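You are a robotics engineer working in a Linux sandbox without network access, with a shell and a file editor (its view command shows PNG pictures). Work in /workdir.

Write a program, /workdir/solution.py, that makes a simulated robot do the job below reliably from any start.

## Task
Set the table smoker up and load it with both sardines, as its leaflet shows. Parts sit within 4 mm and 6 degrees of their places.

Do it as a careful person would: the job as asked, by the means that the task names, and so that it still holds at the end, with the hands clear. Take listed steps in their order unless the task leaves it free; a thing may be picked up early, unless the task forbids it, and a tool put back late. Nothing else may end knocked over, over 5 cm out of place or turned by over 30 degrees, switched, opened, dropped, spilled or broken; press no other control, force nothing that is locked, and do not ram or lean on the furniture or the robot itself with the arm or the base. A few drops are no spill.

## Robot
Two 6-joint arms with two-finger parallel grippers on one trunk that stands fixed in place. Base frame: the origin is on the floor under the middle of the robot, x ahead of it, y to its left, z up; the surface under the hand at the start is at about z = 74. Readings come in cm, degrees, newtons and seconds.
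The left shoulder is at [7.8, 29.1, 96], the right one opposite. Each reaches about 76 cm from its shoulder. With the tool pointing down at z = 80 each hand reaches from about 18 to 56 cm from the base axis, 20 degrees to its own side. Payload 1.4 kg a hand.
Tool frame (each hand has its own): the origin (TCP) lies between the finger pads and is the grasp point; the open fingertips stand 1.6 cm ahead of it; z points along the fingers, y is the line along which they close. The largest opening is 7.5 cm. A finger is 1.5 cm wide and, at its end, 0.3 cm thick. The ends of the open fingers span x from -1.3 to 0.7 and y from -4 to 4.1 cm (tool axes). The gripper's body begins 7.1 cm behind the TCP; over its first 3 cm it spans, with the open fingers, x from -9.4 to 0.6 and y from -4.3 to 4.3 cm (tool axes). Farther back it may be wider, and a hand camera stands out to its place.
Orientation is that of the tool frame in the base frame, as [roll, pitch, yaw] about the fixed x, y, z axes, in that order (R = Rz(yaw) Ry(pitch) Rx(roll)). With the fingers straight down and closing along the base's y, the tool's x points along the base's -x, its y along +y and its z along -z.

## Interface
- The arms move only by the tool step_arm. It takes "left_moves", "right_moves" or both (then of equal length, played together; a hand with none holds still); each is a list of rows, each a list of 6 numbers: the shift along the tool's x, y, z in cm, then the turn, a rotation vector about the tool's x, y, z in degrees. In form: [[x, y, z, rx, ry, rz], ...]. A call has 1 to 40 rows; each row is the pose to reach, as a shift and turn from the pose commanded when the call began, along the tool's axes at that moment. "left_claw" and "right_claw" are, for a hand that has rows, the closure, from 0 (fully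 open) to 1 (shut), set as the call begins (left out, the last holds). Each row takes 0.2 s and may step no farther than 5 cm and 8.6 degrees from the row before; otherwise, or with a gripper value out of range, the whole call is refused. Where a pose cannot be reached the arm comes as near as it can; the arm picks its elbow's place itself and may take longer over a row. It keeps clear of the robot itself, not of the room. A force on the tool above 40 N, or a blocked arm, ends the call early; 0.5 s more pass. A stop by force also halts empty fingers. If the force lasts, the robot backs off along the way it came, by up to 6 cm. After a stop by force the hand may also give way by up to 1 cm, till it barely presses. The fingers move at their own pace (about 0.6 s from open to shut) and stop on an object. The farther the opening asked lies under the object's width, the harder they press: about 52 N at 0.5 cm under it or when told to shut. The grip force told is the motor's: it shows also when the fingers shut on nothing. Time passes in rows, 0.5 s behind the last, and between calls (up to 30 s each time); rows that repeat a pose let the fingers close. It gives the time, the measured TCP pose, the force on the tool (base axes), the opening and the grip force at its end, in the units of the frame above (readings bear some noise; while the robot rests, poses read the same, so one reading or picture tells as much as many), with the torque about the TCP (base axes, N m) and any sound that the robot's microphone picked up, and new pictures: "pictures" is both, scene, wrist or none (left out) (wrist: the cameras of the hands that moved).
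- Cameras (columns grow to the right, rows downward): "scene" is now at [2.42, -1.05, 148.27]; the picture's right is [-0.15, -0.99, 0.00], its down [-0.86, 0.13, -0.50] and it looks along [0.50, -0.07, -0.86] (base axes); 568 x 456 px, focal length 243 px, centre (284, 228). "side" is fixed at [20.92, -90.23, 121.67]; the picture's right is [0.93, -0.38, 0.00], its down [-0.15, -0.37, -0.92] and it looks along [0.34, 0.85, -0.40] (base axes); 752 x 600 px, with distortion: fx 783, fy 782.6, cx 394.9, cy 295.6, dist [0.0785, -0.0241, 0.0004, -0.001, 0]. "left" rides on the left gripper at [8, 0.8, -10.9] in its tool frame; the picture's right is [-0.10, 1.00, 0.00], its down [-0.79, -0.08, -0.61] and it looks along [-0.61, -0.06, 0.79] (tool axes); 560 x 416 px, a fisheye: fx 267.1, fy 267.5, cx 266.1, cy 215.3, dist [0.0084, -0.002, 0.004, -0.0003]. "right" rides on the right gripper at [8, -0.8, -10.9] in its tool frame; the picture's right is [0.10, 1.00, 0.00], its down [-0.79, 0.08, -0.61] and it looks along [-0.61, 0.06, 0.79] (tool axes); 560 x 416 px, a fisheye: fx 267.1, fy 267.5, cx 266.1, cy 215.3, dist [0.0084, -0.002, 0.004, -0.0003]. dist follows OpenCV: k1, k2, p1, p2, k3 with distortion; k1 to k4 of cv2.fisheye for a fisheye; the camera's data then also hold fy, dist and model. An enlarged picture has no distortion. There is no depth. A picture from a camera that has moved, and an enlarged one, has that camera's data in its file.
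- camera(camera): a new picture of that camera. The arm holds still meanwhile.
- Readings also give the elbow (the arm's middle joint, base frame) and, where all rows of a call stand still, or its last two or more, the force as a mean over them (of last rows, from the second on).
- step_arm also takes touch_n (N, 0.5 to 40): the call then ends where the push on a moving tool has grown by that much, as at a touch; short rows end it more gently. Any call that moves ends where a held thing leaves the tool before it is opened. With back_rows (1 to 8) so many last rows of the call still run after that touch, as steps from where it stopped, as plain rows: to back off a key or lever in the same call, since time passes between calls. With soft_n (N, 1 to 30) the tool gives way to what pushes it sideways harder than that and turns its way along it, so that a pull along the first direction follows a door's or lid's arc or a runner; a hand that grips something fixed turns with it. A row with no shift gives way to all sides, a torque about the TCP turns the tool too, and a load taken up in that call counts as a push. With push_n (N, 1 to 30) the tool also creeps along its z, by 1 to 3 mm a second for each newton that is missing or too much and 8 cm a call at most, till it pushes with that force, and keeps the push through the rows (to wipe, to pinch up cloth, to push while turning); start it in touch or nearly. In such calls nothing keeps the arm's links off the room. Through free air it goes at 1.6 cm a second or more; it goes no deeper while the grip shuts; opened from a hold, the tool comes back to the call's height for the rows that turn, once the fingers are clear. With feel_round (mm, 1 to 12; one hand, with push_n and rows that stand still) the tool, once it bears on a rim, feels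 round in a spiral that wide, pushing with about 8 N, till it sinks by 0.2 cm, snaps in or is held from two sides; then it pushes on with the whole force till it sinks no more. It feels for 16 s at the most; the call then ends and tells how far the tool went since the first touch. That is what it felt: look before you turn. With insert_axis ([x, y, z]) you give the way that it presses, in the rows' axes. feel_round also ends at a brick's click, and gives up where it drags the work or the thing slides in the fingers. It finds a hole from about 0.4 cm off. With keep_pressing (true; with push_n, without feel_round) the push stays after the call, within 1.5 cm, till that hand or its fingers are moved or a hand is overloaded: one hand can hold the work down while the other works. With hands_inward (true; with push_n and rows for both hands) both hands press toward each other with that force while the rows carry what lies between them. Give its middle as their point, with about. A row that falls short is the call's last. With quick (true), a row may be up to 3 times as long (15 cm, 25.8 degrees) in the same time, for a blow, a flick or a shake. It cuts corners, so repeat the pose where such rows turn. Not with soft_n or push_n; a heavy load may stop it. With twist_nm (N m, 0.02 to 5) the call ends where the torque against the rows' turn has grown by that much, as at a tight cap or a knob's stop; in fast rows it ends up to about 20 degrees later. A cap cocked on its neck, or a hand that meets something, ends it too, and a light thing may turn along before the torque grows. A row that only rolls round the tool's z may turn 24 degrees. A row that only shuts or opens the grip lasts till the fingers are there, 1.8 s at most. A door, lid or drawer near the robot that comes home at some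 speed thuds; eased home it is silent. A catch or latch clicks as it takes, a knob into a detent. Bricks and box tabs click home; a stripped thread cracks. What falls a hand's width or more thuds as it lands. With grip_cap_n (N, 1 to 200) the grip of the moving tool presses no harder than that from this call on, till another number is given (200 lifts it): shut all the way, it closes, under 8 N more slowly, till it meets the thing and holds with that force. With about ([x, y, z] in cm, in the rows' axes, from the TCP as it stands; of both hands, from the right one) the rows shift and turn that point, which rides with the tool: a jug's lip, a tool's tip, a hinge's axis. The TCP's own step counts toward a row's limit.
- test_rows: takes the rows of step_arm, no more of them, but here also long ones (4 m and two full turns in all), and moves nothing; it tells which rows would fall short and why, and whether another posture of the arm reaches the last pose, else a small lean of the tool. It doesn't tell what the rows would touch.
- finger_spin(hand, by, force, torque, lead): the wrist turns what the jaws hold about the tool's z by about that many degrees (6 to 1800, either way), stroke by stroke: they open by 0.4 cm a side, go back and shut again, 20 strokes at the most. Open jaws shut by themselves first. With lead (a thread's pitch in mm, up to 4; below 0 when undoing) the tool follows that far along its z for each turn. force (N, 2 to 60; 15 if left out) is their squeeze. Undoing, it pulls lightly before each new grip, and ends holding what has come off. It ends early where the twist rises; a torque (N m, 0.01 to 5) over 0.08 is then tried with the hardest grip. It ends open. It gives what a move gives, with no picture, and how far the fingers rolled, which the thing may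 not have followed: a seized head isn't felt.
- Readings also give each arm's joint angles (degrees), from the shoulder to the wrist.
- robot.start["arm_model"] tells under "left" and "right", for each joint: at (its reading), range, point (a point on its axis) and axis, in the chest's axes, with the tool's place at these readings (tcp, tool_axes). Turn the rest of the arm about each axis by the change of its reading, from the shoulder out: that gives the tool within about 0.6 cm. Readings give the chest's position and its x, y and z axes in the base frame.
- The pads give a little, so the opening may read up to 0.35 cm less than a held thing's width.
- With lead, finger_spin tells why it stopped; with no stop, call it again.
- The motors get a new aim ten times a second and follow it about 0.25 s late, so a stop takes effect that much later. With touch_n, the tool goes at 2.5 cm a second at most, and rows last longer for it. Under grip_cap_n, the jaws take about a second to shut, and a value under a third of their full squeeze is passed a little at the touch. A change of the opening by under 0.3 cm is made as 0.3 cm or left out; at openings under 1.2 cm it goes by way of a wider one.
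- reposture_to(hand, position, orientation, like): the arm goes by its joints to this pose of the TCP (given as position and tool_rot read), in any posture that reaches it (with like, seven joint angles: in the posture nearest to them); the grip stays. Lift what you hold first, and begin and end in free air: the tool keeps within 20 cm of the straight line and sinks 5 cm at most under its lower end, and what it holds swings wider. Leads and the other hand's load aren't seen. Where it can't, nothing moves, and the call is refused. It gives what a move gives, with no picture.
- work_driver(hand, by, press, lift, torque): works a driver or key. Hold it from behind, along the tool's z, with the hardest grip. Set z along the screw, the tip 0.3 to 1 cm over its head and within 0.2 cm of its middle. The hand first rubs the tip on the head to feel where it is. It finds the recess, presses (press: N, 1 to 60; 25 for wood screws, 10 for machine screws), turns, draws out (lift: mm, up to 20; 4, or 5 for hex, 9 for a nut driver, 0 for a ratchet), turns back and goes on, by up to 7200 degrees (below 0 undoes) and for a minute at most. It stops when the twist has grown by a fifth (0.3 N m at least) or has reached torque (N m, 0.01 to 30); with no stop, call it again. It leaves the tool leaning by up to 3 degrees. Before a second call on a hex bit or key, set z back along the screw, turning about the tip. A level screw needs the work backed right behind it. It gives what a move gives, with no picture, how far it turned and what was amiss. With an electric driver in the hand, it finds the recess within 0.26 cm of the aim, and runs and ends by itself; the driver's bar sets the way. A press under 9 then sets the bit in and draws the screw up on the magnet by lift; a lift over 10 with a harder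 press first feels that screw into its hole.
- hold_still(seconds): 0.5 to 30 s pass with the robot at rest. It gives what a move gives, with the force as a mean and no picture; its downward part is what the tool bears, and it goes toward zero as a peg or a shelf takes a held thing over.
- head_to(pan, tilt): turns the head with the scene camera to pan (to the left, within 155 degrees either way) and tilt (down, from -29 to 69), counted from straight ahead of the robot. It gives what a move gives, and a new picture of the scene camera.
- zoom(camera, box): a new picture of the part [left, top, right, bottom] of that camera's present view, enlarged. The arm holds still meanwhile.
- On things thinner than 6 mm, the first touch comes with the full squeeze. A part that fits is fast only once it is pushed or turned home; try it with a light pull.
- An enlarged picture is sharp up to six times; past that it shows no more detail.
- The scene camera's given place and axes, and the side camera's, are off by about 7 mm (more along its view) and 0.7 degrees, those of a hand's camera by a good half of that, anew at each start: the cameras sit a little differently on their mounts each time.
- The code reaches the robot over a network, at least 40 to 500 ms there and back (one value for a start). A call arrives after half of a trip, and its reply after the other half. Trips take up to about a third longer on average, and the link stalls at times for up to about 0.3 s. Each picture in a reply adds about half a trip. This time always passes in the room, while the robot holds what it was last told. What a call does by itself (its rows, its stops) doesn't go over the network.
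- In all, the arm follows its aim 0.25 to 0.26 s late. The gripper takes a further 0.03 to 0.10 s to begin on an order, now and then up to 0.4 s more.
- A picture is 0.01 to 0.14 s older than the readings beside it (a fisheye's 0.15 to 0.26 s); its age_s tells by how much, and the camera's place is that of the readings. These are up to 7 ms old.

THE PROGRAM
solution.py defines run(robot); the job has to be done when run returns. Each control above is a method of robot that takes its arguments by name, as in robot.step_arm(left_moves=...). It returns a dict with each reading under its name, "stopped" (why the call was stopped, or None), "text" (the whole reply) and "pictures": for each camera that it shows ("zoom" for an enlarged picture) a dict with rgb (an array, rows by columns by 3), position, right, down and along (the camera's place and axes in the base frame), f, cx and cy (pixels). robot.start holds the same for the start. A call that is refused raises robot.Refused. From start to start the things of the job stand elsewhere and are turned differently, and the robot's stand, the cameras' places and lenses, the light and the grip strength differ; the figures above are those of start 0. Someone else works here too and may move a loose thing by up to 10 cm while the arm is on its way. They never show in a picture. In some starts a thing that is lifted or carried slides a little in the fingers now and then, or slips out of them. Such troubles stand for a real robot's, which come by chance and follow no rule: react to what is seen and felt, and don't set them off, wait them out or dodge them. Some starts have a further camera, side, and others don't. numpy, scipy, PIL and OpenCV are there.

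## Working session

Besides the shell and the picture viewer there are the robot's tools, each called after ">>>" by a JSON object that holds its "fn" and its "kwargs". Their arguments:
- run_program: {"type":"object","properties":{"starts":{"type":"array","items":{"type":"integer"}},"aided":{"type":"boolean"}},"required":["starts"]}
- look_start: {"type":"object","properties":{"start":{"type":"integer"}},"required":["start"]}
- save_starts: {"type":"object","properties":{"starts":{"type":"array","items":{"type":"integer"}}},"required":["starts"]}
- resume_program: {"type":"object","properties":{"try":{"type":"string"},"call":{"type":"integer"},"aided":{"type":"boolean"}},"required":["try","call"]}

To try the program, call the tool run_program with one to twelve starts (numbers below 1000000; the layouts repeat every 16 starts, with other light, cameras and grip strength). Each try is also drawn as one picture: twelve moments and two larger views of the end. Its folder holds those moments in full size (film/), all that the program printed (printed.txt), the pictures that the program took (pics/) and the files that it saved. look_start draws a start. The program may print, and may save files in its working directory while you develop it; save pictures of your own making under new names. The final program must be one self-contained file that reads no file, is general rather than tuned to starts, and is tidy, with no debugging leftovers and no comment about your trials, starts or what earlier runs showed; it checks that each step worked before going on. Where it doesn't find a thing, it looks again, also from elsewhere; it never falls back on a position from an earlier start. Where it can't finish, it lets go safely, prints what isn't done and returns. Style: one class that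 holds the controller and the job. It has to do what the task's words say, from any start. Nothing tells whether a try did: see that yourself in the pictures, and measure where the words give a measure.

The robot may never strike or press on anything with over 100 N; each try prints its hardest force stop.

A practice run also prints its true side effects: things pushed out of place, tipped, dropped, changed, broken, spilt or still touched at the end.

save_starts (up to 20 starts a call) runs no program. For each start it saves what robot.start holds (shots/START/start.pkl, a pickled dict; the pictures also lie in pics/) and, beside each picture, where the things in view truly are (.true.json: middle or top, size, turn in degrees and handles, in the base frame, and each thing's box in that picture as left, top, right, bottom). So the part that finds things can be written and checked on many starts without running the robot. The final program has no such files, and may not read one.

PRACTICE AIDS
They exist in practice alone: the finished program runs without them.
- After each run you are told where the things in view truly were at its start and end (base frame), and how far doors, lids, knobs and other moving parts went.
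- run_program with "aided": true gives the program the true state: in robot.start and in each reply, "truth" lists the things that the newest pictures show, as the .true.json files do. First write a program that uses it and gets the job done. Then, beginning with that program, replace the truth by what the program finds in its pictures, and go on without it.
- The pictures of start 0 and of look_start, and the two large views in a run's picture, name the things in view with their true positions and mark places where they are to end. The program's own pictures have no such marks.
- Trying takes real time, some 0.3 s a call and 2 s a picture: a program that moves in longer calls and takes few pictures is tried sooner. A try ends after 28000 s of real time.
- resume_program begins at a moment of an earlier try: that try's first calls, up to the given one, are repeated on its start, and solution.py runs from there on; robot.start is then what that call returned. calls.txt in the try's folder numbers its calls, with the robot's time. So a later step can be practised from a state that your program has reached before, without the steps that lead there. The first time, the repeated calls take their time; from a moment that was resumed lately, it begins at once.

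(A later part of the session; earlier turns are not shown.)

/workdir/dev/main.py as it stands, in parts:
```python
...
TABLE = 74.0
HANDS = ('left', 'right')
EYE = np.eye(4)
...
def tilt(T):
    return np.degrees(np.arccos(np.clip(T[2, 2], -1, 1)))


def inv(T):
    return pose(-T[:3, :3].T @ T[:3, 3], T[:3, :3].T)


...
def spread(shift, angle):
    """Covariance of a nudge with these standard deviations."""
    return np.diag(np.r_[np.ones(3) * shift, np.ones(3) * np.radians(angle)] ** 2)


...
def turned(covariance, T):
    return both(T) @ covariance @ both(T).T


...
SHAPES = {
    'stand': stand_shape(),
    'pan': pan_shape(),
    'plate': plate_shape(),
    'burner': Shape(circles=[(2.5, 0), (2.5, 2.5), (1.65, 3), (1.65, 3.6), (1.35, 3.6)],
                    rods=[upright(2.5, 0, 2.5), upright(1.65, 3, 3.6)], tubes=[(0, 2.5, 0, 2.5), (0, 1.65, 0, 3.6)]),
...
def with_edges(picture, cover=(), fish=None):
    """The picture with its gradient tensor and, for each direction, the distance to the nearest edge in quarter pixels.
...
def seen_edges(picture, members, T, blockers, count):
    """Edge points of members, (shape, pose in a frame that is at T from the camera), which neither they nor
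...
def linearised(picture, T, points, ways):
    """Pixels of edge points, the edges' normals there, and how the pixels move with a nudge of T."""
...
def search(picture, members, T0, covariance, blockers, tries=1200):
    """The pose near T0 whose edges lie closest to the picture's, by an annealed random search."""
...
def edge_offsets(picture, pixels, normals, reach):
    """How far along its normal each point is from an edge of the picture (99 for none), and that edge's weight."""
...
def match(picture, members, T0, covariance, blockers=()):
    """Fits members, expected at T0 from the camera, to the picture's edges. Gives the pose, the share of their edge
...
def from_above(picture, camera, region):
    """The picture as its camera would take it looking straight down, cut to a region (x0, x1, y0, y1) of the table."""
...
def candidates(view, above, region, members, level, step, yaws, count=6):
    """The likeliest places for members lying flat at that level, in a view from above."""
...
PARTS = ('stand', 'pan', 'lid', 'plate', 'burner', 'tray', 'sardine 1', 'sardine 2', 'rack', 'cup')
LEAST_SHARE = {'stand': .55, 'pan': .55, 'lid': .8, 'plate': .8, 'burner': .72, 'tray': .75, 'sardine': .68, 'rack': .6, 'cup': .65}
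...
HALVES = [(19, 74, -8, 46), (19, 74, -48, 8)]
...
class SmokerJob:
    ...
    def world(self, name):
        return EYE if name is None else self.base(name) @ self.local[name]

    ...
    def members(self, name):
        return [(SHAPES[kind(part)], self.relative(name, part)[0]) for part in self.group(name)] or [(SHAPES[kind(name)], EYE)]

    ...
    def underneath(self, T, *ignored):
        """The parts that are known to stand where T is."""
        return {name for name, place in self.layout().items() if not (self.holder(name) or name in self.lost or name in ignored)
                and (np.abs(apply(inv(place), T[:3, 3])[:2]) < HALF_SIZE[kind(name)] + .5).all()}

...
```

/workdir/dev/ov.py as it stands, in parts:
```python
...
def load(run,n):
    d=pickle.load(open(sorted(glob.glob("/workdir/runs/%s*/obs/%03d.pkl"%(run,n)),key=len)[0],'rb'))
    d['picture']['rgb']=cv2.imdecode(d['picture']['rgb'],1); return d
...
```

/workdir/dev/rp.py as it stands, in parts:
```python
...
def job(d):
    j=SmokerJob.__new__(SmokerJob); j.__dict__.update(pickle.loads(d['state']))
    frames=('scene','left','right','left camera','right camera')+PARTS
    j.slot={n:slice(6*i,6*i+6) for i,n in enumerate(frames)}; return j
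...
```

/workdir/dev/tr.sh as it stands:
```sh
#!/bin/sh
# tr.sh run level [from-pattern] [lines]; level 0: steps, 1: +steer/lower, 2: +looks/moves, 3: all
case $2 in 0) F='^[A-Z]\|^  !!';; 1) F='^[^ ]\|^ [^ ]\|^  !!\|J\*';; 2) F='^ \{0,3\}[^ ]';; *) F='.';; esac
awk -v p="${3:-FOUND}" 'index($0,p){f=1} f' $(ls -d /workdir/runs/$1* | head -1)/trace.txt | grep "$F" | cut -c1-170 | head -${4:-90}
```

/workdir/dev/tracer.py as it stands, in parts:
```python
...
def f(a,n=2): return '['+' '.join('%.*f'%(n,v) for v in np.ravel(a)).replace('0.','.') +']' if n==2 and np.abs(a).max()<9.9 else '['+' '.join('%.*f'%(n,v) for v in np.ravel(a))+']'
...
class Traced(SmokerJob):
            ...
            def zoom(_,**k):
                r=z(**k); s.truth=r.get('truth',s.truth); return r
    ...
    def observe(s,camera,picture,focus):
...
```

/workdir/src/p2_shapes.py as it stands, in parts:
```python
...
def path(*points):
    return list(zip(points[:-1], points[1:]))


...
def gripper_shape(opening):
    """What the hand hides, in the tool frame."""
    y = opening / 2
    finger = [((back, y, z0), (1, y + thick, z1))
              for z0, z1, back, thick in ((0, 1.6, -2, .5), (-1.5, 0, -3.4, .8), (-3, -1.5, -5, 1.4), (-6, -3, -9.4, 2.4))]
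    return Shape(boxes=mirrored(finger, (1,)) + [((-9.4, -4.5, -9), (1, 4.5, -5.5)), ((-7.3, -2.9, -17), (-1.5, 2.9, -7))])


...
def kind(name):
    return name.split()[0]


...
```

```bash
cd /workdir; sh dev/tr.sh 025_start46 2 "PICK cup" 40 | cut -c1-140; echo; sh dev/tr.sh 025_start51 2 "PICK cup" 24 | cut -c1-140
```

```text
PICK cup left lean 65 [-0.8 0.2 2.1] side -67 t=329
  move l 33 dq [-4.5 46.1 -25.4 -47.6 -17.9 -127.4] qerr [0.1 0.3 0.0 0.3 0.0 0.2] err [-.19 .02 -.38] F [1 -0 2]
  grip left 6.4 -> 6.43 0.0
   #79 l cup*54 [-4.62 -1.97 -.21][2.0 -5.9 5.2] 
  move l 10 dq [-0.4 14.6 -18.4 1.2 -2.1 6.7] qerr [-0.0 -0.3 0.2 -0.0 0.1 0.2] err [.00 -.00 .18] F [-11 -2 0]
   #80 l cupJ*70 [-3.47 -1.06 .79][-3.9 4.2 -6.2] 
TROUBLE the cup is not where it was
  move l 35 dq [-4.0 -65.5 50.5 44.8 19.6 116.3] qerr [0.2 -1.1 -0.1 -0.6 0.1 -0.4] err [.26 .09 .33] F [4 1 2]
   #81 s cup 21  
   #82 s   
   #83 s sar1*85 [.00 .00 -.00][0.0 -0.0 0.0] 
   #84 s sar2*88 [.00 -.00 -.00][0.0 -0.0 -0.0] 
   #85 s cupJ*71 [-.65 .88 -.39][4.2 3.0 7.1] 
WRONG ['cup']
PICK cup left lean 65 [-0.8 0.2 2.1] side -69 t=380
  move l 33 dq [-3.4 71.9 -74.2 -24.4 -19.2 -120.5] qerr [0.1 0.7 2.0 0.2 0.2 0.3] err [-.95 -.09 -2.12] F [-10 -2 0]
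  grip left 6.4 -> 6.43 0.0
   #86 l cupJ*86 [-8.14 -.00 4.02][-3.6 -2.8 -8.6] 
TROUBLE the cup is not where it was
  move l 32 dq [-13.0 -75.3 82.5 17.9 12.3 106.1] qerr [0.0 -1.7 0.5 -0.2 -0.1 -0.4] err [-.09 -.05 .36] F [-0 2 -4]
   #87 s   
   #88 s   
   #89 s sar1*85 [.00 .00 -.00][0.0 -0.0 0.0] 
   #90 s sar2*87 [.00 -.00 -.00][0.0 -0.0 -0.0] 
   #91 s cup*71 [-.01 .01 -.00][-0.1 0.1 0.1] 
WRONG ['cup']
TROUBLE no hand can move the cup
   #92 s   
   #93 s   
   #94 s sar1*84 [-.00 .00 -.00][0.0 -0.0 0.0] 
   #95 s sar2*88 [.00 -.00 -.00][0.0 -0.0 -0.0] 
   #96 s cup*70 [.00 .01 .00][-0.0 0.0 0.0] 
WRONG ['cup']
TROUBLE no hand can move the cup
   #97 s   
   #98 s   
   #99 s sar1*85 [.00 .00 -.00][0.0 -0.0 0.0] 
   #100 s sar2*88 [.00 -.00 -.00][0.0 -0.0 -0.0] 
   #101 s cup*70 [.00 .01 .00][-0.0 0.0 0.0] 
WRONG ['cup']

PICK cup left lean -40 [-0.7 0.2 2.3] side 108 t=365
  move l 27 dq [3.6 65.6 -64.4 -26.7 -41.2 56.9] qerr [0.1 -0.1 0.7 -0.1 -0.1 -0.1] err [-.21 -.03 -.26] F [-0 -1 2]
  grip left 6.4 -> 6.43 0.1
   #76 l bur 34 cup*7 [.23 .36 .78][-1.0 1.5 -0.6] 
TROUBLE the cup is not where it was
  move l 27 dq [-3.5 -65.5 63.6 28.3 41.7 -58.2] qerr [-0.1 -1.0 -0.2 0.2 0.5 -0.0] err [-.04 .09 .44] F [3 1 0]
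   #77 s   
   #78 s   
   #79 s tra*100 [.00 -.00 -.00][0.0 0.0 -0.0] 
   #80 s sar2*83 [-.00 -.00 -.00][0.0 0.0 0.0] 
   #81 s cup*70 [-.00 .00 -.00][-0.0 -0.0 0.0] 
WRONG ['cup']
PICK cup left lean -40 [-0.7 0.2 2.3] side 108 t=419
  move l 28 dq [3.3 66.2 -63.6 -28.5 -42.7 54.6] qerr [0.1 -0.3 0.9 -0.1 0.2 0.2] err [-.22 .03 -.16] F [2 0 2]
  grip left 6.4 -> 6.43 0.0
   #82 l bur 30 rac 20 cup*9 [-.31 .05 .37][0.0 0.1 0.1] 
TROUBLE the cup is not where it was
  move l 27 dq [-4.0 -64.7 63.3 29.3 42.2 -56.8] qerr [-0.3 -0.6 -0.3 0.2 0.1 -0.3] err [.09 -.07 .35] F [4 1 2]
   #83 s   
   #84 s   
   #85 s sar2*81 [-.00 -.00 -.00][0.0 0.0 0.0] 
   #86 s cup*70 [-.00 -.00 .00][0.0 0.0 -0.0] 
WRONG ['cup']
PICK cup left lean 65 [-0.8 0.2 2.1] side -62 t=468
```

```bash
cd /workdir; grep -n "FOUND\|WRONG" runs/025_start46/trace.txt | head -4;  grep -B12 -m1 "WRONG" runs/025_start46/trace.txt | cut -c1-120;  grep -B10 -m1 "WRONG" runs/025_start51/trace.txt | cut -c1-120
```

```text
13:FOUND sta[52 -6]96 pan[55 19]101 lid[35 18]91 pla[55 -25]172 bur[41 -16]-0 tra[35 -2]90 sar[32 -2]-90 sar[38 -2]-90 rac[35 -36]156 cup[63 31]-169 missing 
14:WRONG ['cup']
71:WRONG ['cup']
107:WRONG ['cup']
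   #2 s pan*80 [-.06 -.22 .16][0.1 -0.1 0.1] 
   #3 s lid*89 [.04 -.04 -.04][-0.0 0.0 0.0] 
   #4 s pla*97 [.05 -.01 .19][-0.0 -0.1 0.0] 
   #5 s bur*93 [.02 .01 .02][0.0 0.0 -0.0] 
   #6 s tra*100 [.04 -.23 .11][0.0 0.0 0.0] 
   #7 s sar1*83 [-.05 .01 -.05][0.0 -0.2 -0.3] 
   #8 s sar2*86 [-.00 -.03 -.01][0.0 -0.0 -0.0] 
   #9 s rac*87 [.33 -.61 .36][-0.0 0.0 -0.1] 
   #10 s cup*64 [.00 -.01 .00][-0.0 0.0 -0.0] 
   #11 s  [.00 .01 .02][-0.0 0.0 -0.0] 
   #12 s cup*74 [-.02 .01 .01][-0.1 0.0 0.1] 
FOUND sta[52 -6]96 pan[55 19]101 lid[35 18]91 pla[55 -25]172 bur[41 -16]-0 tra[35 -2]90 sar[32 -2]-90 sar[38 -2]-90 rac[
WRONG ['cup']
   #5 s bur*85 [.02 -.02 .08][0.0 0.0 0.0] 
   #6 s tra*100 [-.20 -.25 .13][0.0 0.0 -0.0] 
   #7 s sar1*73 [-.05 -.00 -.04][0.0 -0.2 -0.3] 
   #8 s sar2*82 [-.01 -.05 -.02][0.0 0.0 0.0] 
   #9 s rac*84 [.16 .02 .01][0.0 -0.3 -0.4] 
   #10 s cup*59 [-.03 .01 -.00][-0.0 0.0 -0.0] 
   #11 s  [-.01 .00 -.01][0.1 -0.0 -0.6] 
   #12 s  [-.00 .00 .01][-0.0 -0.0 -0.0] 
   #13 s cup*72 [-.01 .01 -.00][-0.1 -0.0 0.1] 
FOUND sta[48 4]85 pan[53 29]82 lid[35 29]73 pla[41 -25]94 bur[49 -12]-0 tra[31 -3]80 sar[29 -2]-100 sar[34 -3]-100 rac[2
WRONG ['cup']
```

```bash
cd /workdir/dev; export OMP_NUM_THREADS=1; python ov.py 025_start46 a.png c3 k.8 10 r10 12; python ov.py 025_start51 b.png c3 k.8 10 r10 13; python -c "
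import cv2,numpy as np
cv2.imwrite('/workdir/v/a.png',np.vstack([cv2.imread('/workdir/v/a.png'),cv2.imread('/workdir/v/b.png')]))"; grep -h "^   #[0-9]\{1,2\} s cup\*" ../runs/02[015]*/trace.txt | awk '{print $3}' | sort | uniq -c | tr '\n' ' '; for r in ../runs/02[015]*; do awk '/FOUND/{exit} /cup\*/{printf "%s ",$3}' $r/trace.txt; done
```

```text
      1 cup*12       1 cup*55       1 cup*59       2 cup*62       2 cup*64       2 cup*67       2 cup*68       1 cup*69       7 cup*70       1 cup*71       4 cup*72       4 cup*73       3 cup*74       2 cup*75       3 cup*76       3 cup*77       1 cup*78       3 cup*80       1 cup*82       2 cup*83       2 cup*86       2 cup*87 cup*72 cup*87 cup*83 cup*73 cup*76 cup*74 cup*77 cup*72 cup*86 cup*70 cup*73 cup*73 cup*68 cup*67 cup*67 cup*86 cup*64 cup*74 cup*73 cup*78 cup*75 cup*83 cup*59 cup*72 cup*75 cup*69 cup*76 
```

View /workdir/v/a.png

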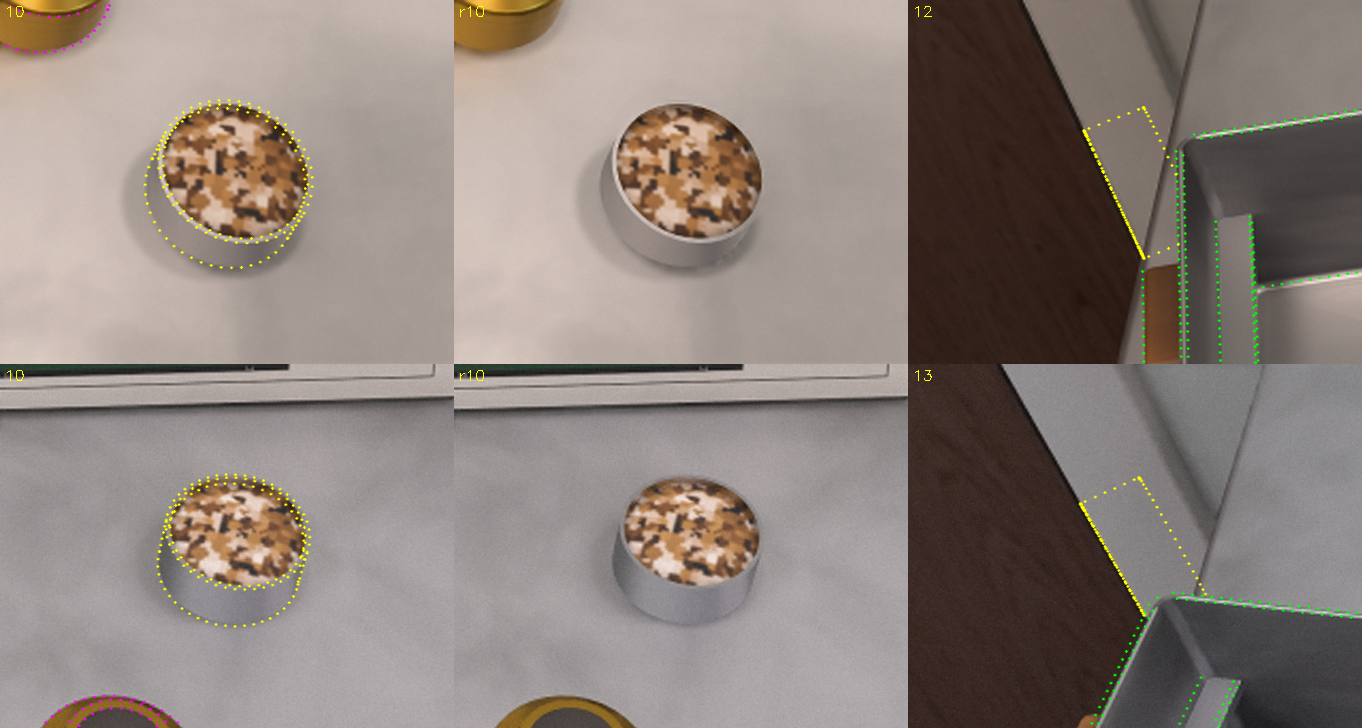

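```bash
cd /workdir/dev; ls ../runs/025_start46/pics | head -8; cat ../runs/025_start46/pics/$(ls ../runs/025_start46/pics | grep zoom.json | head -1); cat t_top.py | head -30
```

```text
000_left.json
000_left.png
000_right.json
000_right.png
000_scene.json
000_scene.png
000_side.json
000_side.png
{"position": [2.96, -0.01, 148.76], "right": [-0.0013, -1.0, 0.0], "down": [-0.8293, 0.001, -0.5588], "along": [0.5588, -0.0007, -0.8293], "f": 740.3, "cx": 485.0, "cy": 143.3, "age_s": 0.082}from tracer import *
from ov import load,draw
from rp import job
import time,main
R='021_start58'
j=job(load(R,19)); j.lost={'burner'}
pics=[load(R,n)['picture'] for n in (17,18)]; j.close_up=lambda parts:pics[1]
eye=j.world('scene')
views=[(with_edges(p),*from_above(p,eye,r),r) for p,r in zip(pics,HALVES)]
o=j.offers
def offers(*a):
    r=o(*a); print([(f((eye@s)[:3,3],1),round(tilt(eye@s))) for s,p in r]); return r
j.offers=offers
t=time.time()
for fn in (j.find_flat,j.find_askew,j.find_toppled):
    fn('burner','scene',eye,views); print(j.lost,j.unsure,time.time()-t)
T=j.world('burner'); print(f(apply(T,[0,0,1.8]),1),tilt(T),f(T[:3,2]))
d=load(R,18); d['after']={n:inv(j.world('scene'))@j.world(n) for n in j.local}
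cv2.imwrite('/workdir/v/a.png',draw(d,2.)[...,::-1])
L=j.layout(); g=known_table(L); t=time.time(); p=righting('burner',L,g,[]); print(p.cost,p.hand,lean(p.grasp),f(p.goal[:3,3],1),tilt(p.goal),time.time()-t)
```

```bash
cd /workdir/dev; ls ../runs/025_start46/pics | sed -n 9,22p | tr '\n' ' '; cat > t_cup.py <<'E'
from tracer import *
from ov import load
from rp import job
import glob,json,main,sys
from PIL import Image
def pic(path):
    p=json.load(open(path)); p['rgb']=np.array(Image.open(path[:-5]+'.png').convert('RGB')); return p
if __name__=='__main__':
  for R in sorted(glob.glob('/workdir/runs/02[05]*'))[::1]:
    R=os.path.basename(R); t=open('/workdir/runs/%s/trace.txt'%R).read().split('FOUND')[0]
    n=int([l for l in t.split('\n') if ' s cup*' in l][0].split()[0][1:])
    d=load(R,n); j=job(d); T=j.world('cup'); del j.local['cup'],j.parent['cup']
    pics=[pic(p) for p in sorted(glob.glob('/workdir/runs/%s/pics/*zoom.json'%R))[:2]]
    eye=j.world('scene'); out=[]
    for p,r in zip(pics,HALVES):
        e=with_edges(p); view,above=from_above(p,eye,r); mem=j.members('cup')
        for C in candidates(view,above,r,mem,TABLE,.4,[0]):
            m=match(e,mem,inv(eye)@C,turned(spread((.5,.5,.05),(.3,.3,0))+spread(.3,.3),inv(eye)))
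            W=eye@m.pose; out.append((round(m.share*100),'TRUE' if np.linalg.norm(W[:2,3]-T[:2,3])<1 else ','.join(j.underneath(W))[:5] or '%.0f,%.0f'%tuple(W[:2,3])))
    print(R,sorted(out)[::-1][:5])
E
OMP_NUM_THREADS=1 python t_cup.py
```

```text
003_scene.json 003_scene.png 004_zoom.json 004_zoom.png 005_zoom.json 005_zoom.png 006_zoom.json 006_zoom.png 007_zoom.json 007_zoom.png 009_zoom.json 009_zoom.png 010_zoom.json 010_zoom.png 020_start36 [(85, 'TRUE'), (65, 'burne'), (51, 'stand'), (51, 'pan'), (48, 'stand')]
020_start37 [(81, 'TRUE'), (81, 'TRUE'), (65, 'burne'), (59, 'pan'), (55, 'stand')]
020_start38 [(86, 'TRUE'), (82, 'TRUE'), (69, 'burne'), (66, 'burne'), (55, 'rack')]
020_start39 [(87, 'TRUE'), (68, 'pan'), (58, 'stand'), (55, 'stand'), (55, 'burne')]
020_start40 [(80, 'TRUE'), (68, 'burne'), (60, 'stand'), (59, 'pan'), (58, 'stand')]
020_start41 [(86, 'TRUE'), (81, 'TRUE'), (72, 'burne'), (62, 'stand'), (61, 'stand')]
020_start42 [(93, 'TRUE'), (61, 'rack'), (57, 'burne'), (53, 'stand'), (48, 'stand')]
020_start59 [(89, 'TRUE'), (68, 'burne'), (50, 'stand'), (49, 'rack'), (46, 'rack')]
025_start123 [(89, 'TRUE'), (60, 'pan'), (58, 'burne'), (54, 'rack'), (50, 'stand')]
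025_start45 [(90, 'TRUE'), (84, 'TRUE'), (61, 'stand'), (59, 'burne'), (57, 'stand')]
025_start46 [(83, 'TRUE'), (66, 'burne'), (53, 'stand'), (52, 'pan'), (49, 'stand')]
025_start47 [(84, 'TRUE'), (64, 'burne'), (57, 'pan'), (50, 'stand'), (50, 'stand')]
025_start48 [(86, 'TRUE'), (71, 'pan'), (64, 'stand'), (60, 'stand'), (56, 'burne')]
025_start49 [(84, 'TRUE'), (81, 'TRUE'), (68, 'burne'), (68, 'burne'), (61, 'pan')]
025_start50 [(85, 'TRUE'), (64, 'stand'), (62, 'burne'), (58, 'stand'), (58, 'pan')]
025_start51 [(78, 'TRUE'), (62, 'pan'), (52, 'stand'), (50, 'stand'), (47, 'rack')]
025_start52 [(86, 'TRUE'), (54, 'stand'), (48, 'stand'), (47, 'burne'), (45, 'pan')]
025_start73 [(84, 'TRUE'), (60, 'burne'), (51, 'pan'), (49, 'stand'), (49, 'stand')]
025_start74 [(93, 'TRUE'), (64, 'burne'), (53, 'stand'), (53, 'rack'), (51, 'stand')]
```

```bash
cd /workdir/dev; cat > _t.py <<'E'
from tracer import *
from ov import load
from rp import job
import glob
for n in range(1,11):
    d=load('025_start46',n); p=d['picture']; print(d['focus'],p['rgb'].shape,round(p['f']/243,1),end='; ')
print()
for R in ('025_start46','025_start51','025_start45','025_start47','025_start48','025_start49','025_start50','025_start52','020_start39','020_start40','020_start41'):
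    t=open('/workdir/runs/%s/trace.txt'%R).read().split('FOUND')[0]; out=[]
    for part in ('cup','bur','sar1','sar2'):
        n=int([l for l in t.split('\n') if ' s %s*'%part in l][0].split()[0][1:]); row=[]
        for z in (99,7,6,5):
            d=load(R,n); j=job(d); p=dict(d['picture']); k=min(1,z*243/p['f'])
            p['rgb']=cv2.resize(p['rgb'],None,fx=k,fy=k,interpolation=cv2.INTER_AREA); p.update(f=p['f']*k,cx=p['cx']*k,cy=p['cy']*k)
            name=d['focus'][0]; row.append('%.0f'%(100*j.observe('scene',p,d['focus']).get(name,0)*LEAST_SHARE[kind(name)]))
        out.append(part+' '+'/'.join(row))
    print(R,out)
E
OMP_NUM_THREADS=1 python _t.py
```

```text
['stand'] (456, 568, 3) 6.9; ['pan'] (456, 568, 3) 6.9; ['lid'] (456, 568, 3) 6.8; ['plate'] (456, 568, 3) 8.4; ['burner'] (456, 568, 3) 13.5; ['tray'] (456, 568, 3) 7.9; ['sardine 1'] (456, 568, 3) 9.1; ['sardine 2'] (456, 568, 3) 9.3; ['rack'] (456, 568, 3) 6.2; ['cup'] (456, 568, 3) 13.5; 
025_start46 ['cup 64/59/58/58', 'bur 93/96/97/95', 'sar1 83/94/94/95', 'sar2 86/93/94/94']
025_start51 ['cup 59/62/64/70', 'bur 85/95/95/93', 'sar1 73/85/92/93', 'sar2 82/92/94/95']
025_start45 ['cup 86/66/65/60', 'bur 89/96/94/94', 'sar1 85/92/95/96', 'sar2 83/96/97/95']
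025_start47 ['cup 73/65/62/59', 'bur 91/97/97/96', 'sar1 82/93/95/96', 'sar2 80/85/91/93']
025_start48 ['cup 78/65/65/60', 'bur 91/96/96/94', 'sar1 83/94/96/95', 'sar2 82/92/94/95']
025_start49 ['cup 75/63/66/61', 'bur 96/98/98/97', 'sar1 81/92/96/95', 'sar2 86/91/93/92']
025_start50 ['cup 83/73/70/67', 'bur 96/98/97/97', 'sar1 80/90/94/94', 'sar2 81/84/92/96']
025_start52 ['cup 75/66/65/65', 'bur 89/97/97/94', 'sar1 81/88/92/95', 'sar2 82/91/96/96']
020_start39 ['cup 73/53/58/62', 'bur 83/96/96/92', 'sar1 79/89/93/95', 'sar2 82/94/95/95']
020_start40 ['cup 76/64/64/76', 'bur 96/98/98/98', 'sar1 81/85/90/92', 'sar2 82/93/94/93']
020_start41 ['cup 74/64/64/62', 'bur 91/100/99/96', 'sar1 82/91/93/96', 'sar2 83/95/94/94']
```

```bash
cd /workdir/dev; cat > _t.py <<'E'
from tracer import *
from ov import load
from rp import job
ims=[]
for R in ('025_start46','025_start51','025_start45','025_start47'):
    t=open('/workdir/runs/%s/trace.txt'%R).read().split('FOUND')[0]
    n=int([l for l in t.split('\n') if ' s cup*' in l][0].split()[0][1:])
    d=load(R,n); p=with_edges(d['picture']); T=d['after']['cup']; mem=[(SHAPES['cup'],EYE)]
    pts,ways,num=seen_edges(p,mem,T,[],600); px,no,sl=linearised(p,T,pts,ways); off,w=edge_offsets(p,px,no,2)
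    c=px.mean(0).astype(int); raw=cv2.resize(p['rgb'][c[1]-110:c[1]+110,c[0]-110:c[0]+110],None,fx=1.8,fy=1.8,interpolation=cv2.INTER_CUBIC); im=raw.copy()
    for (u,v),o in zip(px-c+110,off): cv2.circle(im,(int((u+.5)*1.8),int((v+.5)*1.8)),2,(0,255,0) if abs(o)<1.5 else (255,0,0),-1)
    ims.append(np.vstack([raw,im]))
cv2.imwrite('/workdir/v/a.png',np.hstack(ims)[...,::-1])
E
OMP_NUM_THREADS=1 python _t.py
```

```text
(no output)
```

View /workdir/v/a.png

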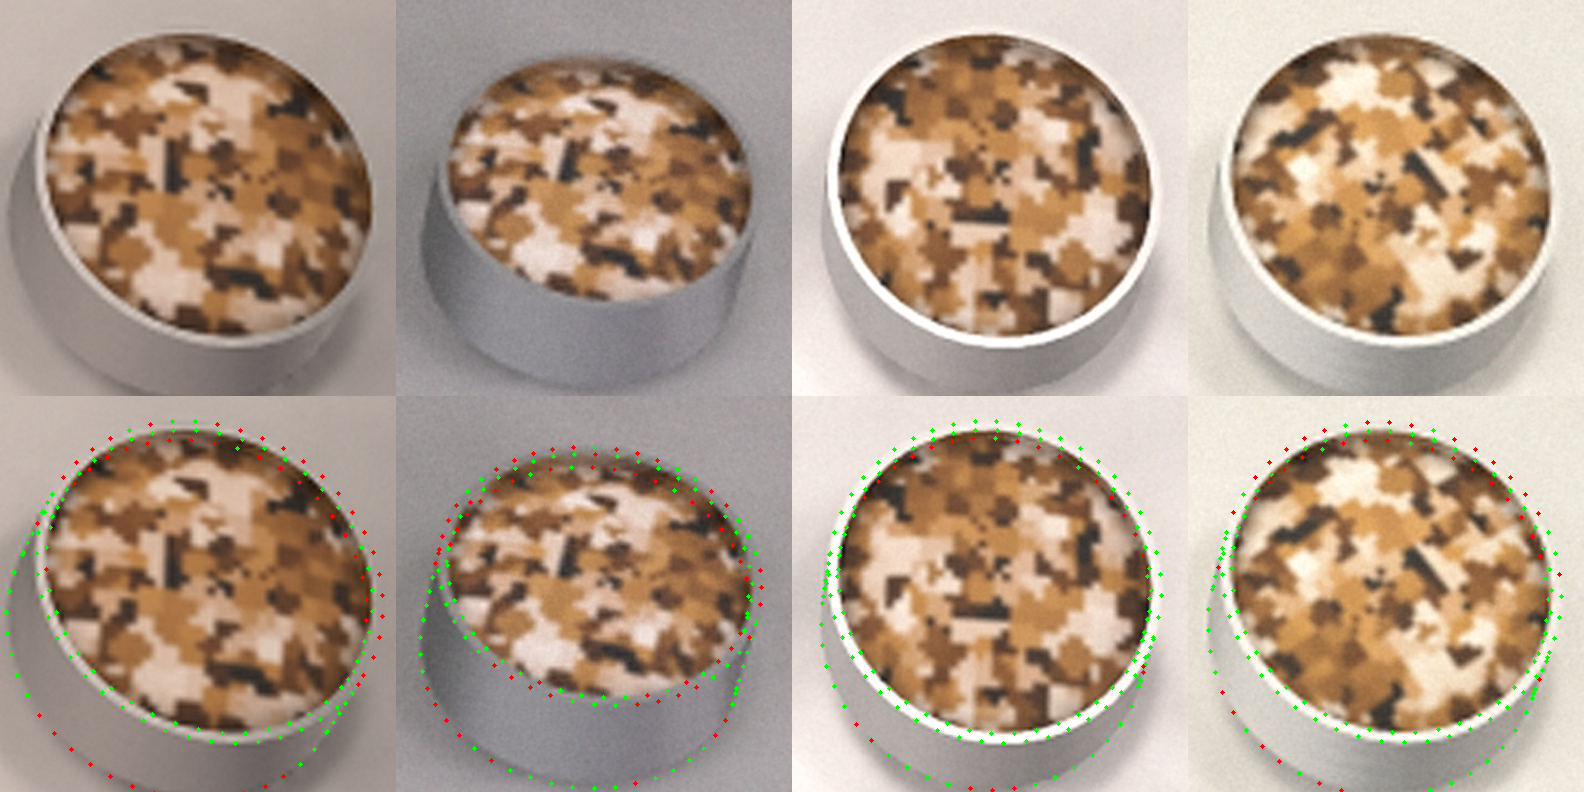

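```bash
cd /workdir/dev; cat > _t.py <<'E'
from tracer import *
from ov import load
from rp import job
import glob,re,main
old=SHAPES['cup']; V={'old':old,'no17':old._replace(circles=[(2.25,0),(2.25,2),(2.12,2)]),'twice':old._replace(circles=[(2.25,0),(2.25,2),(2.12,2),(2.12,1.98)])}
res={}
for R in sorted(glob.glob('/workdir/runs/025*')+glob.glob('/workdir/runs/020_start3*')):
    R=os.path.basename(R)
    for l in open('/workdir/runs/%s/trace.txt'%R):
        if not(l.startswith('   #') and re.search(r'cupJ?\*',l)): continue
        n=int(l.split()[0][1:]); d=load(R,n); j=job(d)
        if tilt(j.world('cup'))>40: continue
        key=(d['camera'][0]=='s' and 'scene' or 'hand',str(j.parent['cup']).replace('left','held').replace('right','held'))
        p=with_edges(d['picture']); A=d['after']
        bl=[(SHAPES[kind(o)],A[o],.08) for o in A if o in PARTS and o!='cup']+[(gripper_shape(d['opening'][h]),A[h],.15) for h in HANDS]
        row=[]
        for k,s in V.items():
            m=match(p,[(s,EYE)],A['cup'],spread(.07,.3),bl); row+=[m.share,m.count]
        res.setdefault(key,[]).append(row)
for k,r in res.items():
    r=np.array(r); print(k,len(r))
    for i,v in enumerate(V):
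        ok=r[:,2*i+1]>60; print('    ',v,'n>60: %.2f n>30: %.2f'%(ok.mean(),(r[:,2*i+1]>30).mean()),f(np.percentile(r[ok,2*i],[0,5,20,50,90])) if ok.any() else '')
E
OMP_NUM_THREADS=1 python _t.py
```

```text
('scene', 'None') 36
     old n>60: 1.00 n>30: 1.00 [.01 .61 .73 .80 .83]
     no17 n>60: 1.00 n>30: 1.00 [.01 .68 .77 .88 .93]
     twice n>60: 1.00 n>30: 1.00 [.01 .69 .84 .91 .94]
('hand', 'None') 74
     old n>60: 1.00 n>30: 1.00 [.00 .57 .61 .67 .78]
     no17 n>60: 1.00 n>30: 1.00 [.00 .61 .65 .71 .78]
     twice n>60: 1.00 n>30: 1.00 [.00 .62 .69 .73 .80]
('hand', 'held') 79
     old n>60: 0.99 n>30: 1.00 [.59 .66 .71 .76 .86]
     no17 n>60: 0.94 n>30: 1.00 [.67 .71 .73 .80 .88]
     twice n>60: 0.99 n>30: 1.00 [.64 .69 .74 .79 .88]
('hand', 'pan') 12
     old n>60: 1.00 n>30: 1.00 [.64 .67 .72 .76 .80]
     no17 n>60: 0.92 n>30: 1.00 [.75 .75 .79 .83 .88]
     twice n>60: 1.00 n>30: 1.00 [.73 .73 .79 .84 .87]
('scene', 'pan') 26
     old n>60: 1.00 n>30: 1.00 [.55 .61 .64 .71 .75]
     no17 n>60: 1.00 n>30: 1.00 [.57 .66 .69 .79 .88]
     twice n>60: 1.00 n>30: 1.00 [.64 .67 .69 .71 .78]
```

```bash
cd /workdir; sh dev/tr.sh 025_start47 2 "PICK cup" 400 | awk '/held thing left/{f=NR} {a[NR]=$0} END{for(i=f-8;i<f+42;i++)print a[i]}' | cut -c1-150
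```

```text
 steer right 4 [-.04 .01] side 0.05 z[.15 .19]
 lower right 0.1 10 [-.04 -.02] side 0.10 z[-.04 .08] F [-1 -2 2]
   #75 r cup*61 [.10 -.14 -.04][0.5 0.0 -0.1] 
  grip right 0.0 -> 4.42 10.0
  move r 9 dq [0.0 -5.2 -2.2 7.4 0.0 -0.0] qerr [-0.1 -0.1 0.2 0.4 0.1 -0.0] err [-.19 -.18 -.01] F [0 -0 -4]
   #76 r cup*70 [-.02 .02 .19][-0.3 0.0 -0.3] 
SEAT cup far [45.5 -6.5 80.5] strain 0.0
DROP cup from 90.7 [32.2 -11.0 74.1]
TROUBLE the right hand was stopped: stopped in row 12 (right hand): the held thing left the tool; 
 relax right
  grip right 5.4 -> 5.38 0.0
  move r 12 dq [-0.0 -0.5 -11.9 12.4 0.0 -0.0] qerr [-0.1 0.3 -0.1 0.1 0.0 -0.1] err [.02 -.03 -.15] F [-4 -3 -4]
   #77 r cup*7 [.00 -.22 .07][-0.5 0.2 0.2] 
  move r 29 dq [-52.3 -9.9 17.1 -7.0 -15.8 67.2] qerr [0.1 0.2 0.0 -0.1 0.0 -0.1] err [.06 .02 -.10] F [-4 2 -2]
   #78 s   
   #79 s cup 16  
   #80 s sar2*80 [.00 -.00 -.00][0.0 0.0 0.0] 
   #81 s cup*12 [.00 .00 .00][0.0 0.0 0.0] 
   #82 s cup*82 [.06 .06 .52][3.7 1.1 -0.7] 
FOUND cup[39 -5]0 missing 
PICK cup right lean -5 [-0.2 0.1 2.4] side -31 t=443
  move r 41 dq [68.2 25.8 4.2 -38.3 -16.3 -84.3] qerr [2.6 -5.5 -1.9 7.7 -7.2 1.8] err [-.38 -.53 5.07] F [-17 -2 27]
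  grip right 6.4 -> 6.27 0.1
   #83 r cup*77 [-.38 .09 .27][-0.5 -0.7 1.4] 
TROUBLE the right hand was stopped: stopped in row 6 (right hand): the force on the tool passed it
  move r 38 dq [-70.6 -19.3 -3.2 29.4 24.4 82.5] qerr [-1.4 5.5 2.2 -8.3 4.9 -0.8] err [2.47 .07 -3.71] F [4 -1 1]
   #84 s   
   #85 s   
   #86 s sar1*81 [.00 -.00 -.00][0.0 -0.0 0.0] 
   #87 s sar2*79 [.00 -.00 -.00][0.0 0.0 0.0] 
   #88 s cup*80 [.00 .01 .01][-0.1 0.0 -0.0] 
PICK cup right lean -5 [-0.2 0.1 2.4] side -31 t=488
  move r 41 dq [68.9 26.9 1.8 -36.2 -18.7 -82.5] qerr [2.6 -5.6 -1.7 7.6 -7.1 1.5] err [-.40 -.49 5.13] F [-18 -3 28]
  grip right 6.4 -> 6.27 0.1
   #89 r cup*72 [.08 -.05 -.01][-0.1 0.6 0.1] 
TROUBLE the right hand was stopped: stopped in row 6 (right hand): the force on the tool passed it
  move r 38 dq [-71.4 -20.2 -2.1 30.4 25.3 80.7] qerr [-1.4 4.5 1.3 -8.4 4.0 -0.5] err [2.91 -.39 -2.89] F [0 1 -2]
   #90 s   
   #91 s   
   #92 s sar2*79 [.00 -.00 -.00][0.0 0.0 0.0] 
   #93 s cup*80 [.00 .01 .00][-0.1 0.0 -0.0] 
PICK cup right lean -5 [-0.2 0.1 2.4] side -31 t=529
  move r 41 dq [69.0 27.3 1.8 -35.4 -18.3 -82.5] qerr [2.7 -5.5 -1.8 7.8 -7.5 1.4] err [-.42 -.52 5.16] F [-18 -3 30]
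  grip right 6.4 -> 6.27 0.1
   #94 r cup*76 [-.07 .00 .10][0.5 -0.8 -0.2] 
TROUBLE the right hand was stopped: stopped in row 6 (right hand): the force on the tool passed it
  move r 38 dq [-70.7 -20.0 -2.2 30.2 25.3 82.0] qerr [-1.3 4.2 2.4 -8.7 4.0 -0.2] err [2.53 -.11 -3.23] F [6 -1 1]
   #95 s   
   #96 s   
   #97 s sar2*79 [.00 .00 .00][0.0 0.0 0.0] 
```

```bash
cd /workdir; sh dev/tr.sh 025_start47 0 "DROP cup" 60 | cut -c1-110 | grep -v TROUBLE; cd dev; OMP_NUM_THREADS=1 python ov.py 025_start47 a.png c3 82 83 r85
```

```text
DROP cup from 90.7 [32.2 -11.0 74.1]
FOUND cup[39 -5]0 missing 
PICK cup right lean -5 [-0.2 0.1 2.4] side -31 t=443
PICK cup right lean -5 [-0.2 0.1 2.4] side -31 t=488
PICK cup right lean -5 [-0.2 0.1 2.4] side -31 t=529
PICK cup right lean -5 [-0.2 0.1 2.4] side -31 t=571
PICK cup right lean -5 [-0.2 0.1 2.4] side -31 t=612
PICK cup right lean -5 [-0.2 0.1 2.4] side -31 t=652
PICK cup right lean -5 [-0.2 0.1 2.4] side -31 t=688
PICK cup right lean -5 [-0.2 0.1 2.4] side -31 t=728
PICK cup right lean -5 [-0.2 0.1 2.4] side -31 t=768
PICK cup right lean -5 [-0.2 0.1 2.4] side -31 t=807
PICK cup right lean -5 [-0.2 0.1 2.4] side -31 t=840
PICK cup right lean -5 [-0.2 0.1 2.4] side -31 t=883
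PICK cup right lean -5 [-0.2 0.1 2.4] side -31 t=923
PICK cup right lean 40 [-0.5 0.1 2.5] side 164 t=964
PICK cup right lean 40 [-0.5 0.1 2.5] side 164 t=988
PICK cup right lean 40 [-0.5 0.1 2.5] side 164 t=1010
PICK cup right lean 40 [-0.5 0.1 2.5] side 164 t=1031
PICK cup right lean 40 [-0.5 0.1 2.5] side 164 t=1052
SEAT cup far [46.0 -6.6 80.5] strain 0.0
SEATED cup [.08 .00 .08 .00] true [-0.0 -0.0 0.1 0.0 180.0] err[-.06 -.07 -.07 -.00]
PICK plate right lean 20 [-0.3 0.0 4.3] side -85 t=1180
SEAT plate far [45.9 -6.6 80.5] strain 0.0
SEATED plate [.13 .03 .01 .33] true [0.1 0.0 0.1 0.0 0.0] err[-.03 .08 -.04 .33]
PICK rack right lean 15 [0.1 0.0 2.7] side 115 t=1308
SEAT rack far [45.9 -6.5 84.2] strain 0.0
SEATED rack [.13 .01 .11 .02] true [0.1 0.1 0.0 0.0 0.0] err[.01 -.02 .01 -.02]
PICK sardine 1 right lean 25 [-0.9 0.0 1.9] side -90 t=1402
SEAT sardine 1 far [48.6 -7.3 84.6] strain 0.0
SEATED sardine 1 [.11 .02 .04 .99] true [-0.0 -2.7 0.0 1.0 0.0] err[-.04 -.02 .02 -.01]
PICK sardine 2 right lean 15 [-1.1 0.0 1.9] side -90 t=1494
SEAT sardine 2 far [43.1 -5.8 84.6] strain 0.0
SEATED sardine 2 [.14 .00 .05 .66] true [-0.1 2.7 0.0 -1.0 0.0] err[.01 .04 -.01 .34]
PICK lid left lean 30 [0.1 0.2 3.4] side 146 t=1603
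SEAT lid far [45.8 -6.5 87.3] strain 0.1
SEATED lid [.06 .01 .38 .13] true [-0.2 -0.1 0.1 0.0 0.0] err[.14 .03 -.04 .13]
END
```

View /workdir/v/a.png

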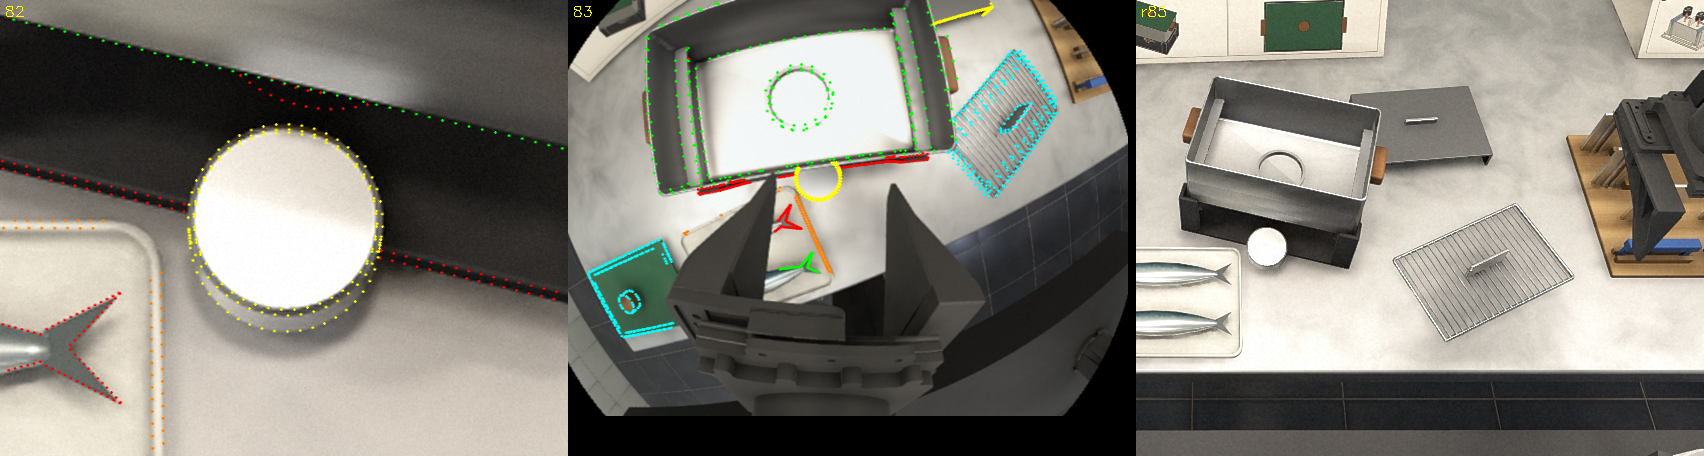

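```bash
cd /workdir; sh dev/tr.sh 025_start74 0 "PICK plate" 22 | cut -c1-120; sh dev/tr.sh 025_start74 1 "SEAT rack" 40 | cut -c1-120
```

```text
PICK plate right lean 25 [0.4 0.0 4.3] side 137 t=675
SEAT plate far [53.4 -15.8 80.6] strain 0.0
SEATED plate [.22 .03 .19 .03] true [0.3 0.2 0.1 0.0 0.0] err[-.05 -.08 -.03 -.03]
PICK rack right lean 25 [0.2 0.0 2.7] side 92 t=770
SEAT rack far [53.3 -15.9 84.3] strain 0.0
PICK rack right lean 25 [0.2 0.0 2.7] side 162 t=943
SEAT rack NEAR [53.4 -15.9 84.3] strain 0.0
UNSEATED rack [.53 .03 .26 .08] true [-0.2 0.2 0.0 -1.0 0.0] err[.65 .02 .03 1.08]
PICK rack right lean 25 [0.2 0.0 2.7] side 162 t=1104
SEAT rack NEAR [53.3 -15.9 84.2] strain 0.0
UNSEATED rack [.46 .00 .37 .08] true [-0.2 0.2 0.0 0.0 0.0] err[.57 .04 .00 .08]
PICK rack right lean 25 [0.2 0.0 2.7] side 162 t=1254
SEAT rack NEAR [53.3 -15.9 84.2] strain 0.0
UNSEATED rack [.61 .02 .17 .13] true [-0.2 0.0 0.0 0.0 0.0] err[.82 .05 .03 -.12]
PICK rack right lean 25 [0.2 0.0 2.7] side 162 t=1401
SEAT rack NEAR [53.0 -15.8 84.2] strain 0.0
UNSEATED rack [.61 .04 .04 .10] true [-0.2 -0.2 0.0 0.0 0.0] err[.75 .04 .04 -.10]
PICK rack right lean 25 [0.2 0.0 2.7] side 162 t=1554
SEAT rack NEAR [52.9 -15.8 84.2] strain 0.0
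UNSEATED rack [.57 .04 .08 .04] true [-0.2 0.0 0.0 0.0 0.0] err[.79 -.01 .05 -.04]
PICK rack right lean 25 [0.2 0.0 2.7] side 162 t=1716
SEAT rack NEAR [52.9 -15.8 84.2] strain 0.0
SEAT rack far [53.3 -15.9 84.3] strain 0.0
 steer rack 1 [.08 .09] side 0.17 z[-.47 -.06]
 lower rack 2.8 3 [-.06 .01] side 0.09 z[-.05 .25] F [0 1 3]
 lower rack 0.8 3 [-.03 -.02] side 0.06 z[.06 .18] F [1 1 2]
 steer rack 1 [-.02 .04] side 0.08 z[-.16 -.04]
 lower rack 0.1 2 [.03 -.00] side 0.06 z[-.01 .24] F [-3 -0 3]
   #206 s pan*65 sta*81 racJ*88 handJ* [.13 -.02 .44][0.2 0.1 -0.3] err[.14 -.12 -.12]0.4
 steer rack 4 [.02 .04] side 0.07 z[-.32 -.22]
 lower rack 0.1 1 [-.12 -.11] side 0.19 z[.05 .10] F [-2 -0 1]
   #212 s pan*65 sta*80 racJ*87 handJ* [.15 -.03 .43][0.6 0.1 -0.2] err[.19 -.14 -.16]0.1
   #214 s pan*60 sta*78 racJ*89 handJ* [.15 -.45 -.48][-1.4 -0.2 0.0] err[.09 -.17 .83]0.3
 steer rack 3 [.01 .05] side 0.06 z[.28 .48]
 lower rack 0.1 3 [-.03 .03] side 0.06 z[.56 .61] F [1 0 11]
   #218 s pan*60 sta*77 racJ*92 handJ* [.02 -.62 -.02][-1.6 -0.4 -0.0] err[.67 .02 1.14]0.1
 relax right
 steer rack 5 [-.64 .21] side 0.69 z[.17 .25]
 lower rack 0.1 5 [-.49 .02] side 0.53 z[.45 .71] F [2 -1 7]
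 relax right
 steer rack 3 [-.77 .25] side 0.85 z[.15 .32]
 lower rack 0.1 5 [-.63 .05] side 0.67 z[.54 .96] F [3 -2 6]
 relax right
 steer rack 3 [-.81 .20] side 0.88 z[-.01 .43]
 lower rack 0.1 5 [-.66 .08] side 0.70 z[.48 .88] F [4 0 6]
 relax right
 steer rack 3 [-.81 .16] side 0.88 z[.06 .47]
 lower rack 0.1 5 [-.64 .09] side 0.69 z[.50 .91] F [2 -2 5]
 relax right
PICK rack right lean 25 [0.2 0.0 2.7] side 162 t=943
   #243 r racJ*75 [-.17 -.46 .10][0.6 0.4 0.3] 
 steer right 5 [.11 -.11] side 0.16 z[-.28 -.20]
 lower right 0.1 5 [.14 .05] side 0.18 z[-.62 -.47] F [-2 -0 2]
   #246 r racJ*80 [.25 -.19 .41][-1.2 -1.2 -0.3] 
SEAT rack NEAR [53.4 -15.9 84.3] strain 0.0
 relax right
 steer rack 5 [-.44 .27] side 0.57 z[-.10 .13]
 lower rack 0.1 5 [-.38 .08] side 0.41 z[.06 .15] F [-7 -4 -1]
 relax right
 steer rack 3 [-.49 .11] side 0.55 z[-.19 .03]
 lower rack 0.1 5 [-.41 -.01] side 0.41 z[-.02 .08] F [8 0 6]
 relax right
```

```bash
cd /workdir; sh dev/tr.sh 025_start74 2 "SEAT rack" 44 | grep "#" | cut -c1-120 | head -28; cd dev; OMP_NUM_THREADS=1 python ov.py 025_start74 a.png c3 205 206 r206 214 218 241
```

```text
   #195 r rac*71 pan*94 [-.03 .00 .05][-0.1 -0.0 -0.0] 
   #196 s pan*72 sta*80 rac*82 [-.09 .01 -.10][0.6 0.8 -0.4] err[-.23 -.01 .36]0.0
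   #197 r rac*71 pan*95 [-.02 -.00 .04][-0.1 0.0 0.0] 
   #198 s pan*75 sta*78 rac*83 [-.08 -.01 -.01][0.2 0.2 -0.3] err[-.13 -.12 .26]0.6
   #199 r rac*69 pan*99 [.01 .01 -.00][0.0 0.0 0.0] 
   #200 s pan*72 sta*82 rac*84 [-.01 .06 .03][0.1 0.0 -0.0] err[-.22 -.06 .34]0.3
   #201 r rac*79 pan*60 [.00 .00 .03][-0.0 -0.1 -0.0] 
   #202 s pan*63 sta*79 rac*79 [-.01 .02 .00][-0.0 0.1 -0.0] err[-.19 -.08 .28]-0.2
   #203 r rac*81 pan*55 [.00 .01 .03][0.1 -0.0 -0.0] 
   #204 s pan*64 sta*80 rac*85 [-.01 -.01 .00][-0.0 0.1 -0.1] err[-.12 -.09 .20]-0.2
   #205 r rac*81 pan*54 [-.00 -.00 .02][0.0 -0.0 -0.0] 
   #206 s pan*65 sta*81 racJ*88 handJ* [.13 -.02 .44][0.2 0.1 -0.3] err[.14 -.12 -.12]0.4
   #207 r rac*80 pan*52 [.01 .07 -.17][0.2 -0.1 -0.1] 
   #208 s pan*58 sta*83 rac*79 [.03 .01 .01][-0.0 -0.2 0.0] err[-.13 -.12 .10]-0.1
   #209 r rac*78 pan*53 [.00 .00 -.00][0.0 -0.0 0.0] 
   #210 s pan*60 sta*83 rac*82 [-.01 -.00 .00][-0.0 0.1 -0.0] err[-.06 -.07 .13]-0.1
   #211 r rac*80 pan*55 [-.00 -.00 -.00][0.0 -0.0 0.0] 
   #212 s pan*65 sta*80 racJ*87 handJ* [.15 -.03 .43][0.6 0.1 -0.2] err[.19 -.14 -.16]0.1
   #213 r rac*79 pan*50 [-.00 .07 -.21][0.5 -0.0 0.0] 
   #214 s pan*60 sta*78 racJ*89 handJ* [.15 -.45 -.48][-1.4 -0.2 0.0] err[.09 -.17 .83]0.3
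   #215 r rac*70 pan*52 [-.05 .34 -.04][0.3 -0.0 -0.3] 
   #216 s pan*62 sta*78 rac*89 [-.05 -.04 .01][-0.1 0.3 -0.2] err[.14 -.01 .88]-0.1
   #217 r rac*79 pan*56 [-.01 .00 .02][-0.0 -0.0 -0.1] 
   #218 s pan*60 sta*77 racJ*92 handJ* [.02 -.62 -.02][-1.6 -0.4 -0.0] err[.67 .02 1.14]0.1
   #219 r rac*71 pan*56 [-.04 .02 .57][0.7 -0.1 -0.2] 
   #220 s pan*64 sta*77 rac*87 [-.03 -.03 .00][-0.3 0.1 -0.1] err[1.04 -.06 .81]-0.1
   #221 r rac*73 pan*61 [.00 -.05 -.04][0.5 0.0 -0.0] 
   #222 s pan*59 sta*76 rac*83 [-.01 -.04 .01][-0.2 0.1 -0.1] err[.97 .07 .73]-0.3
```

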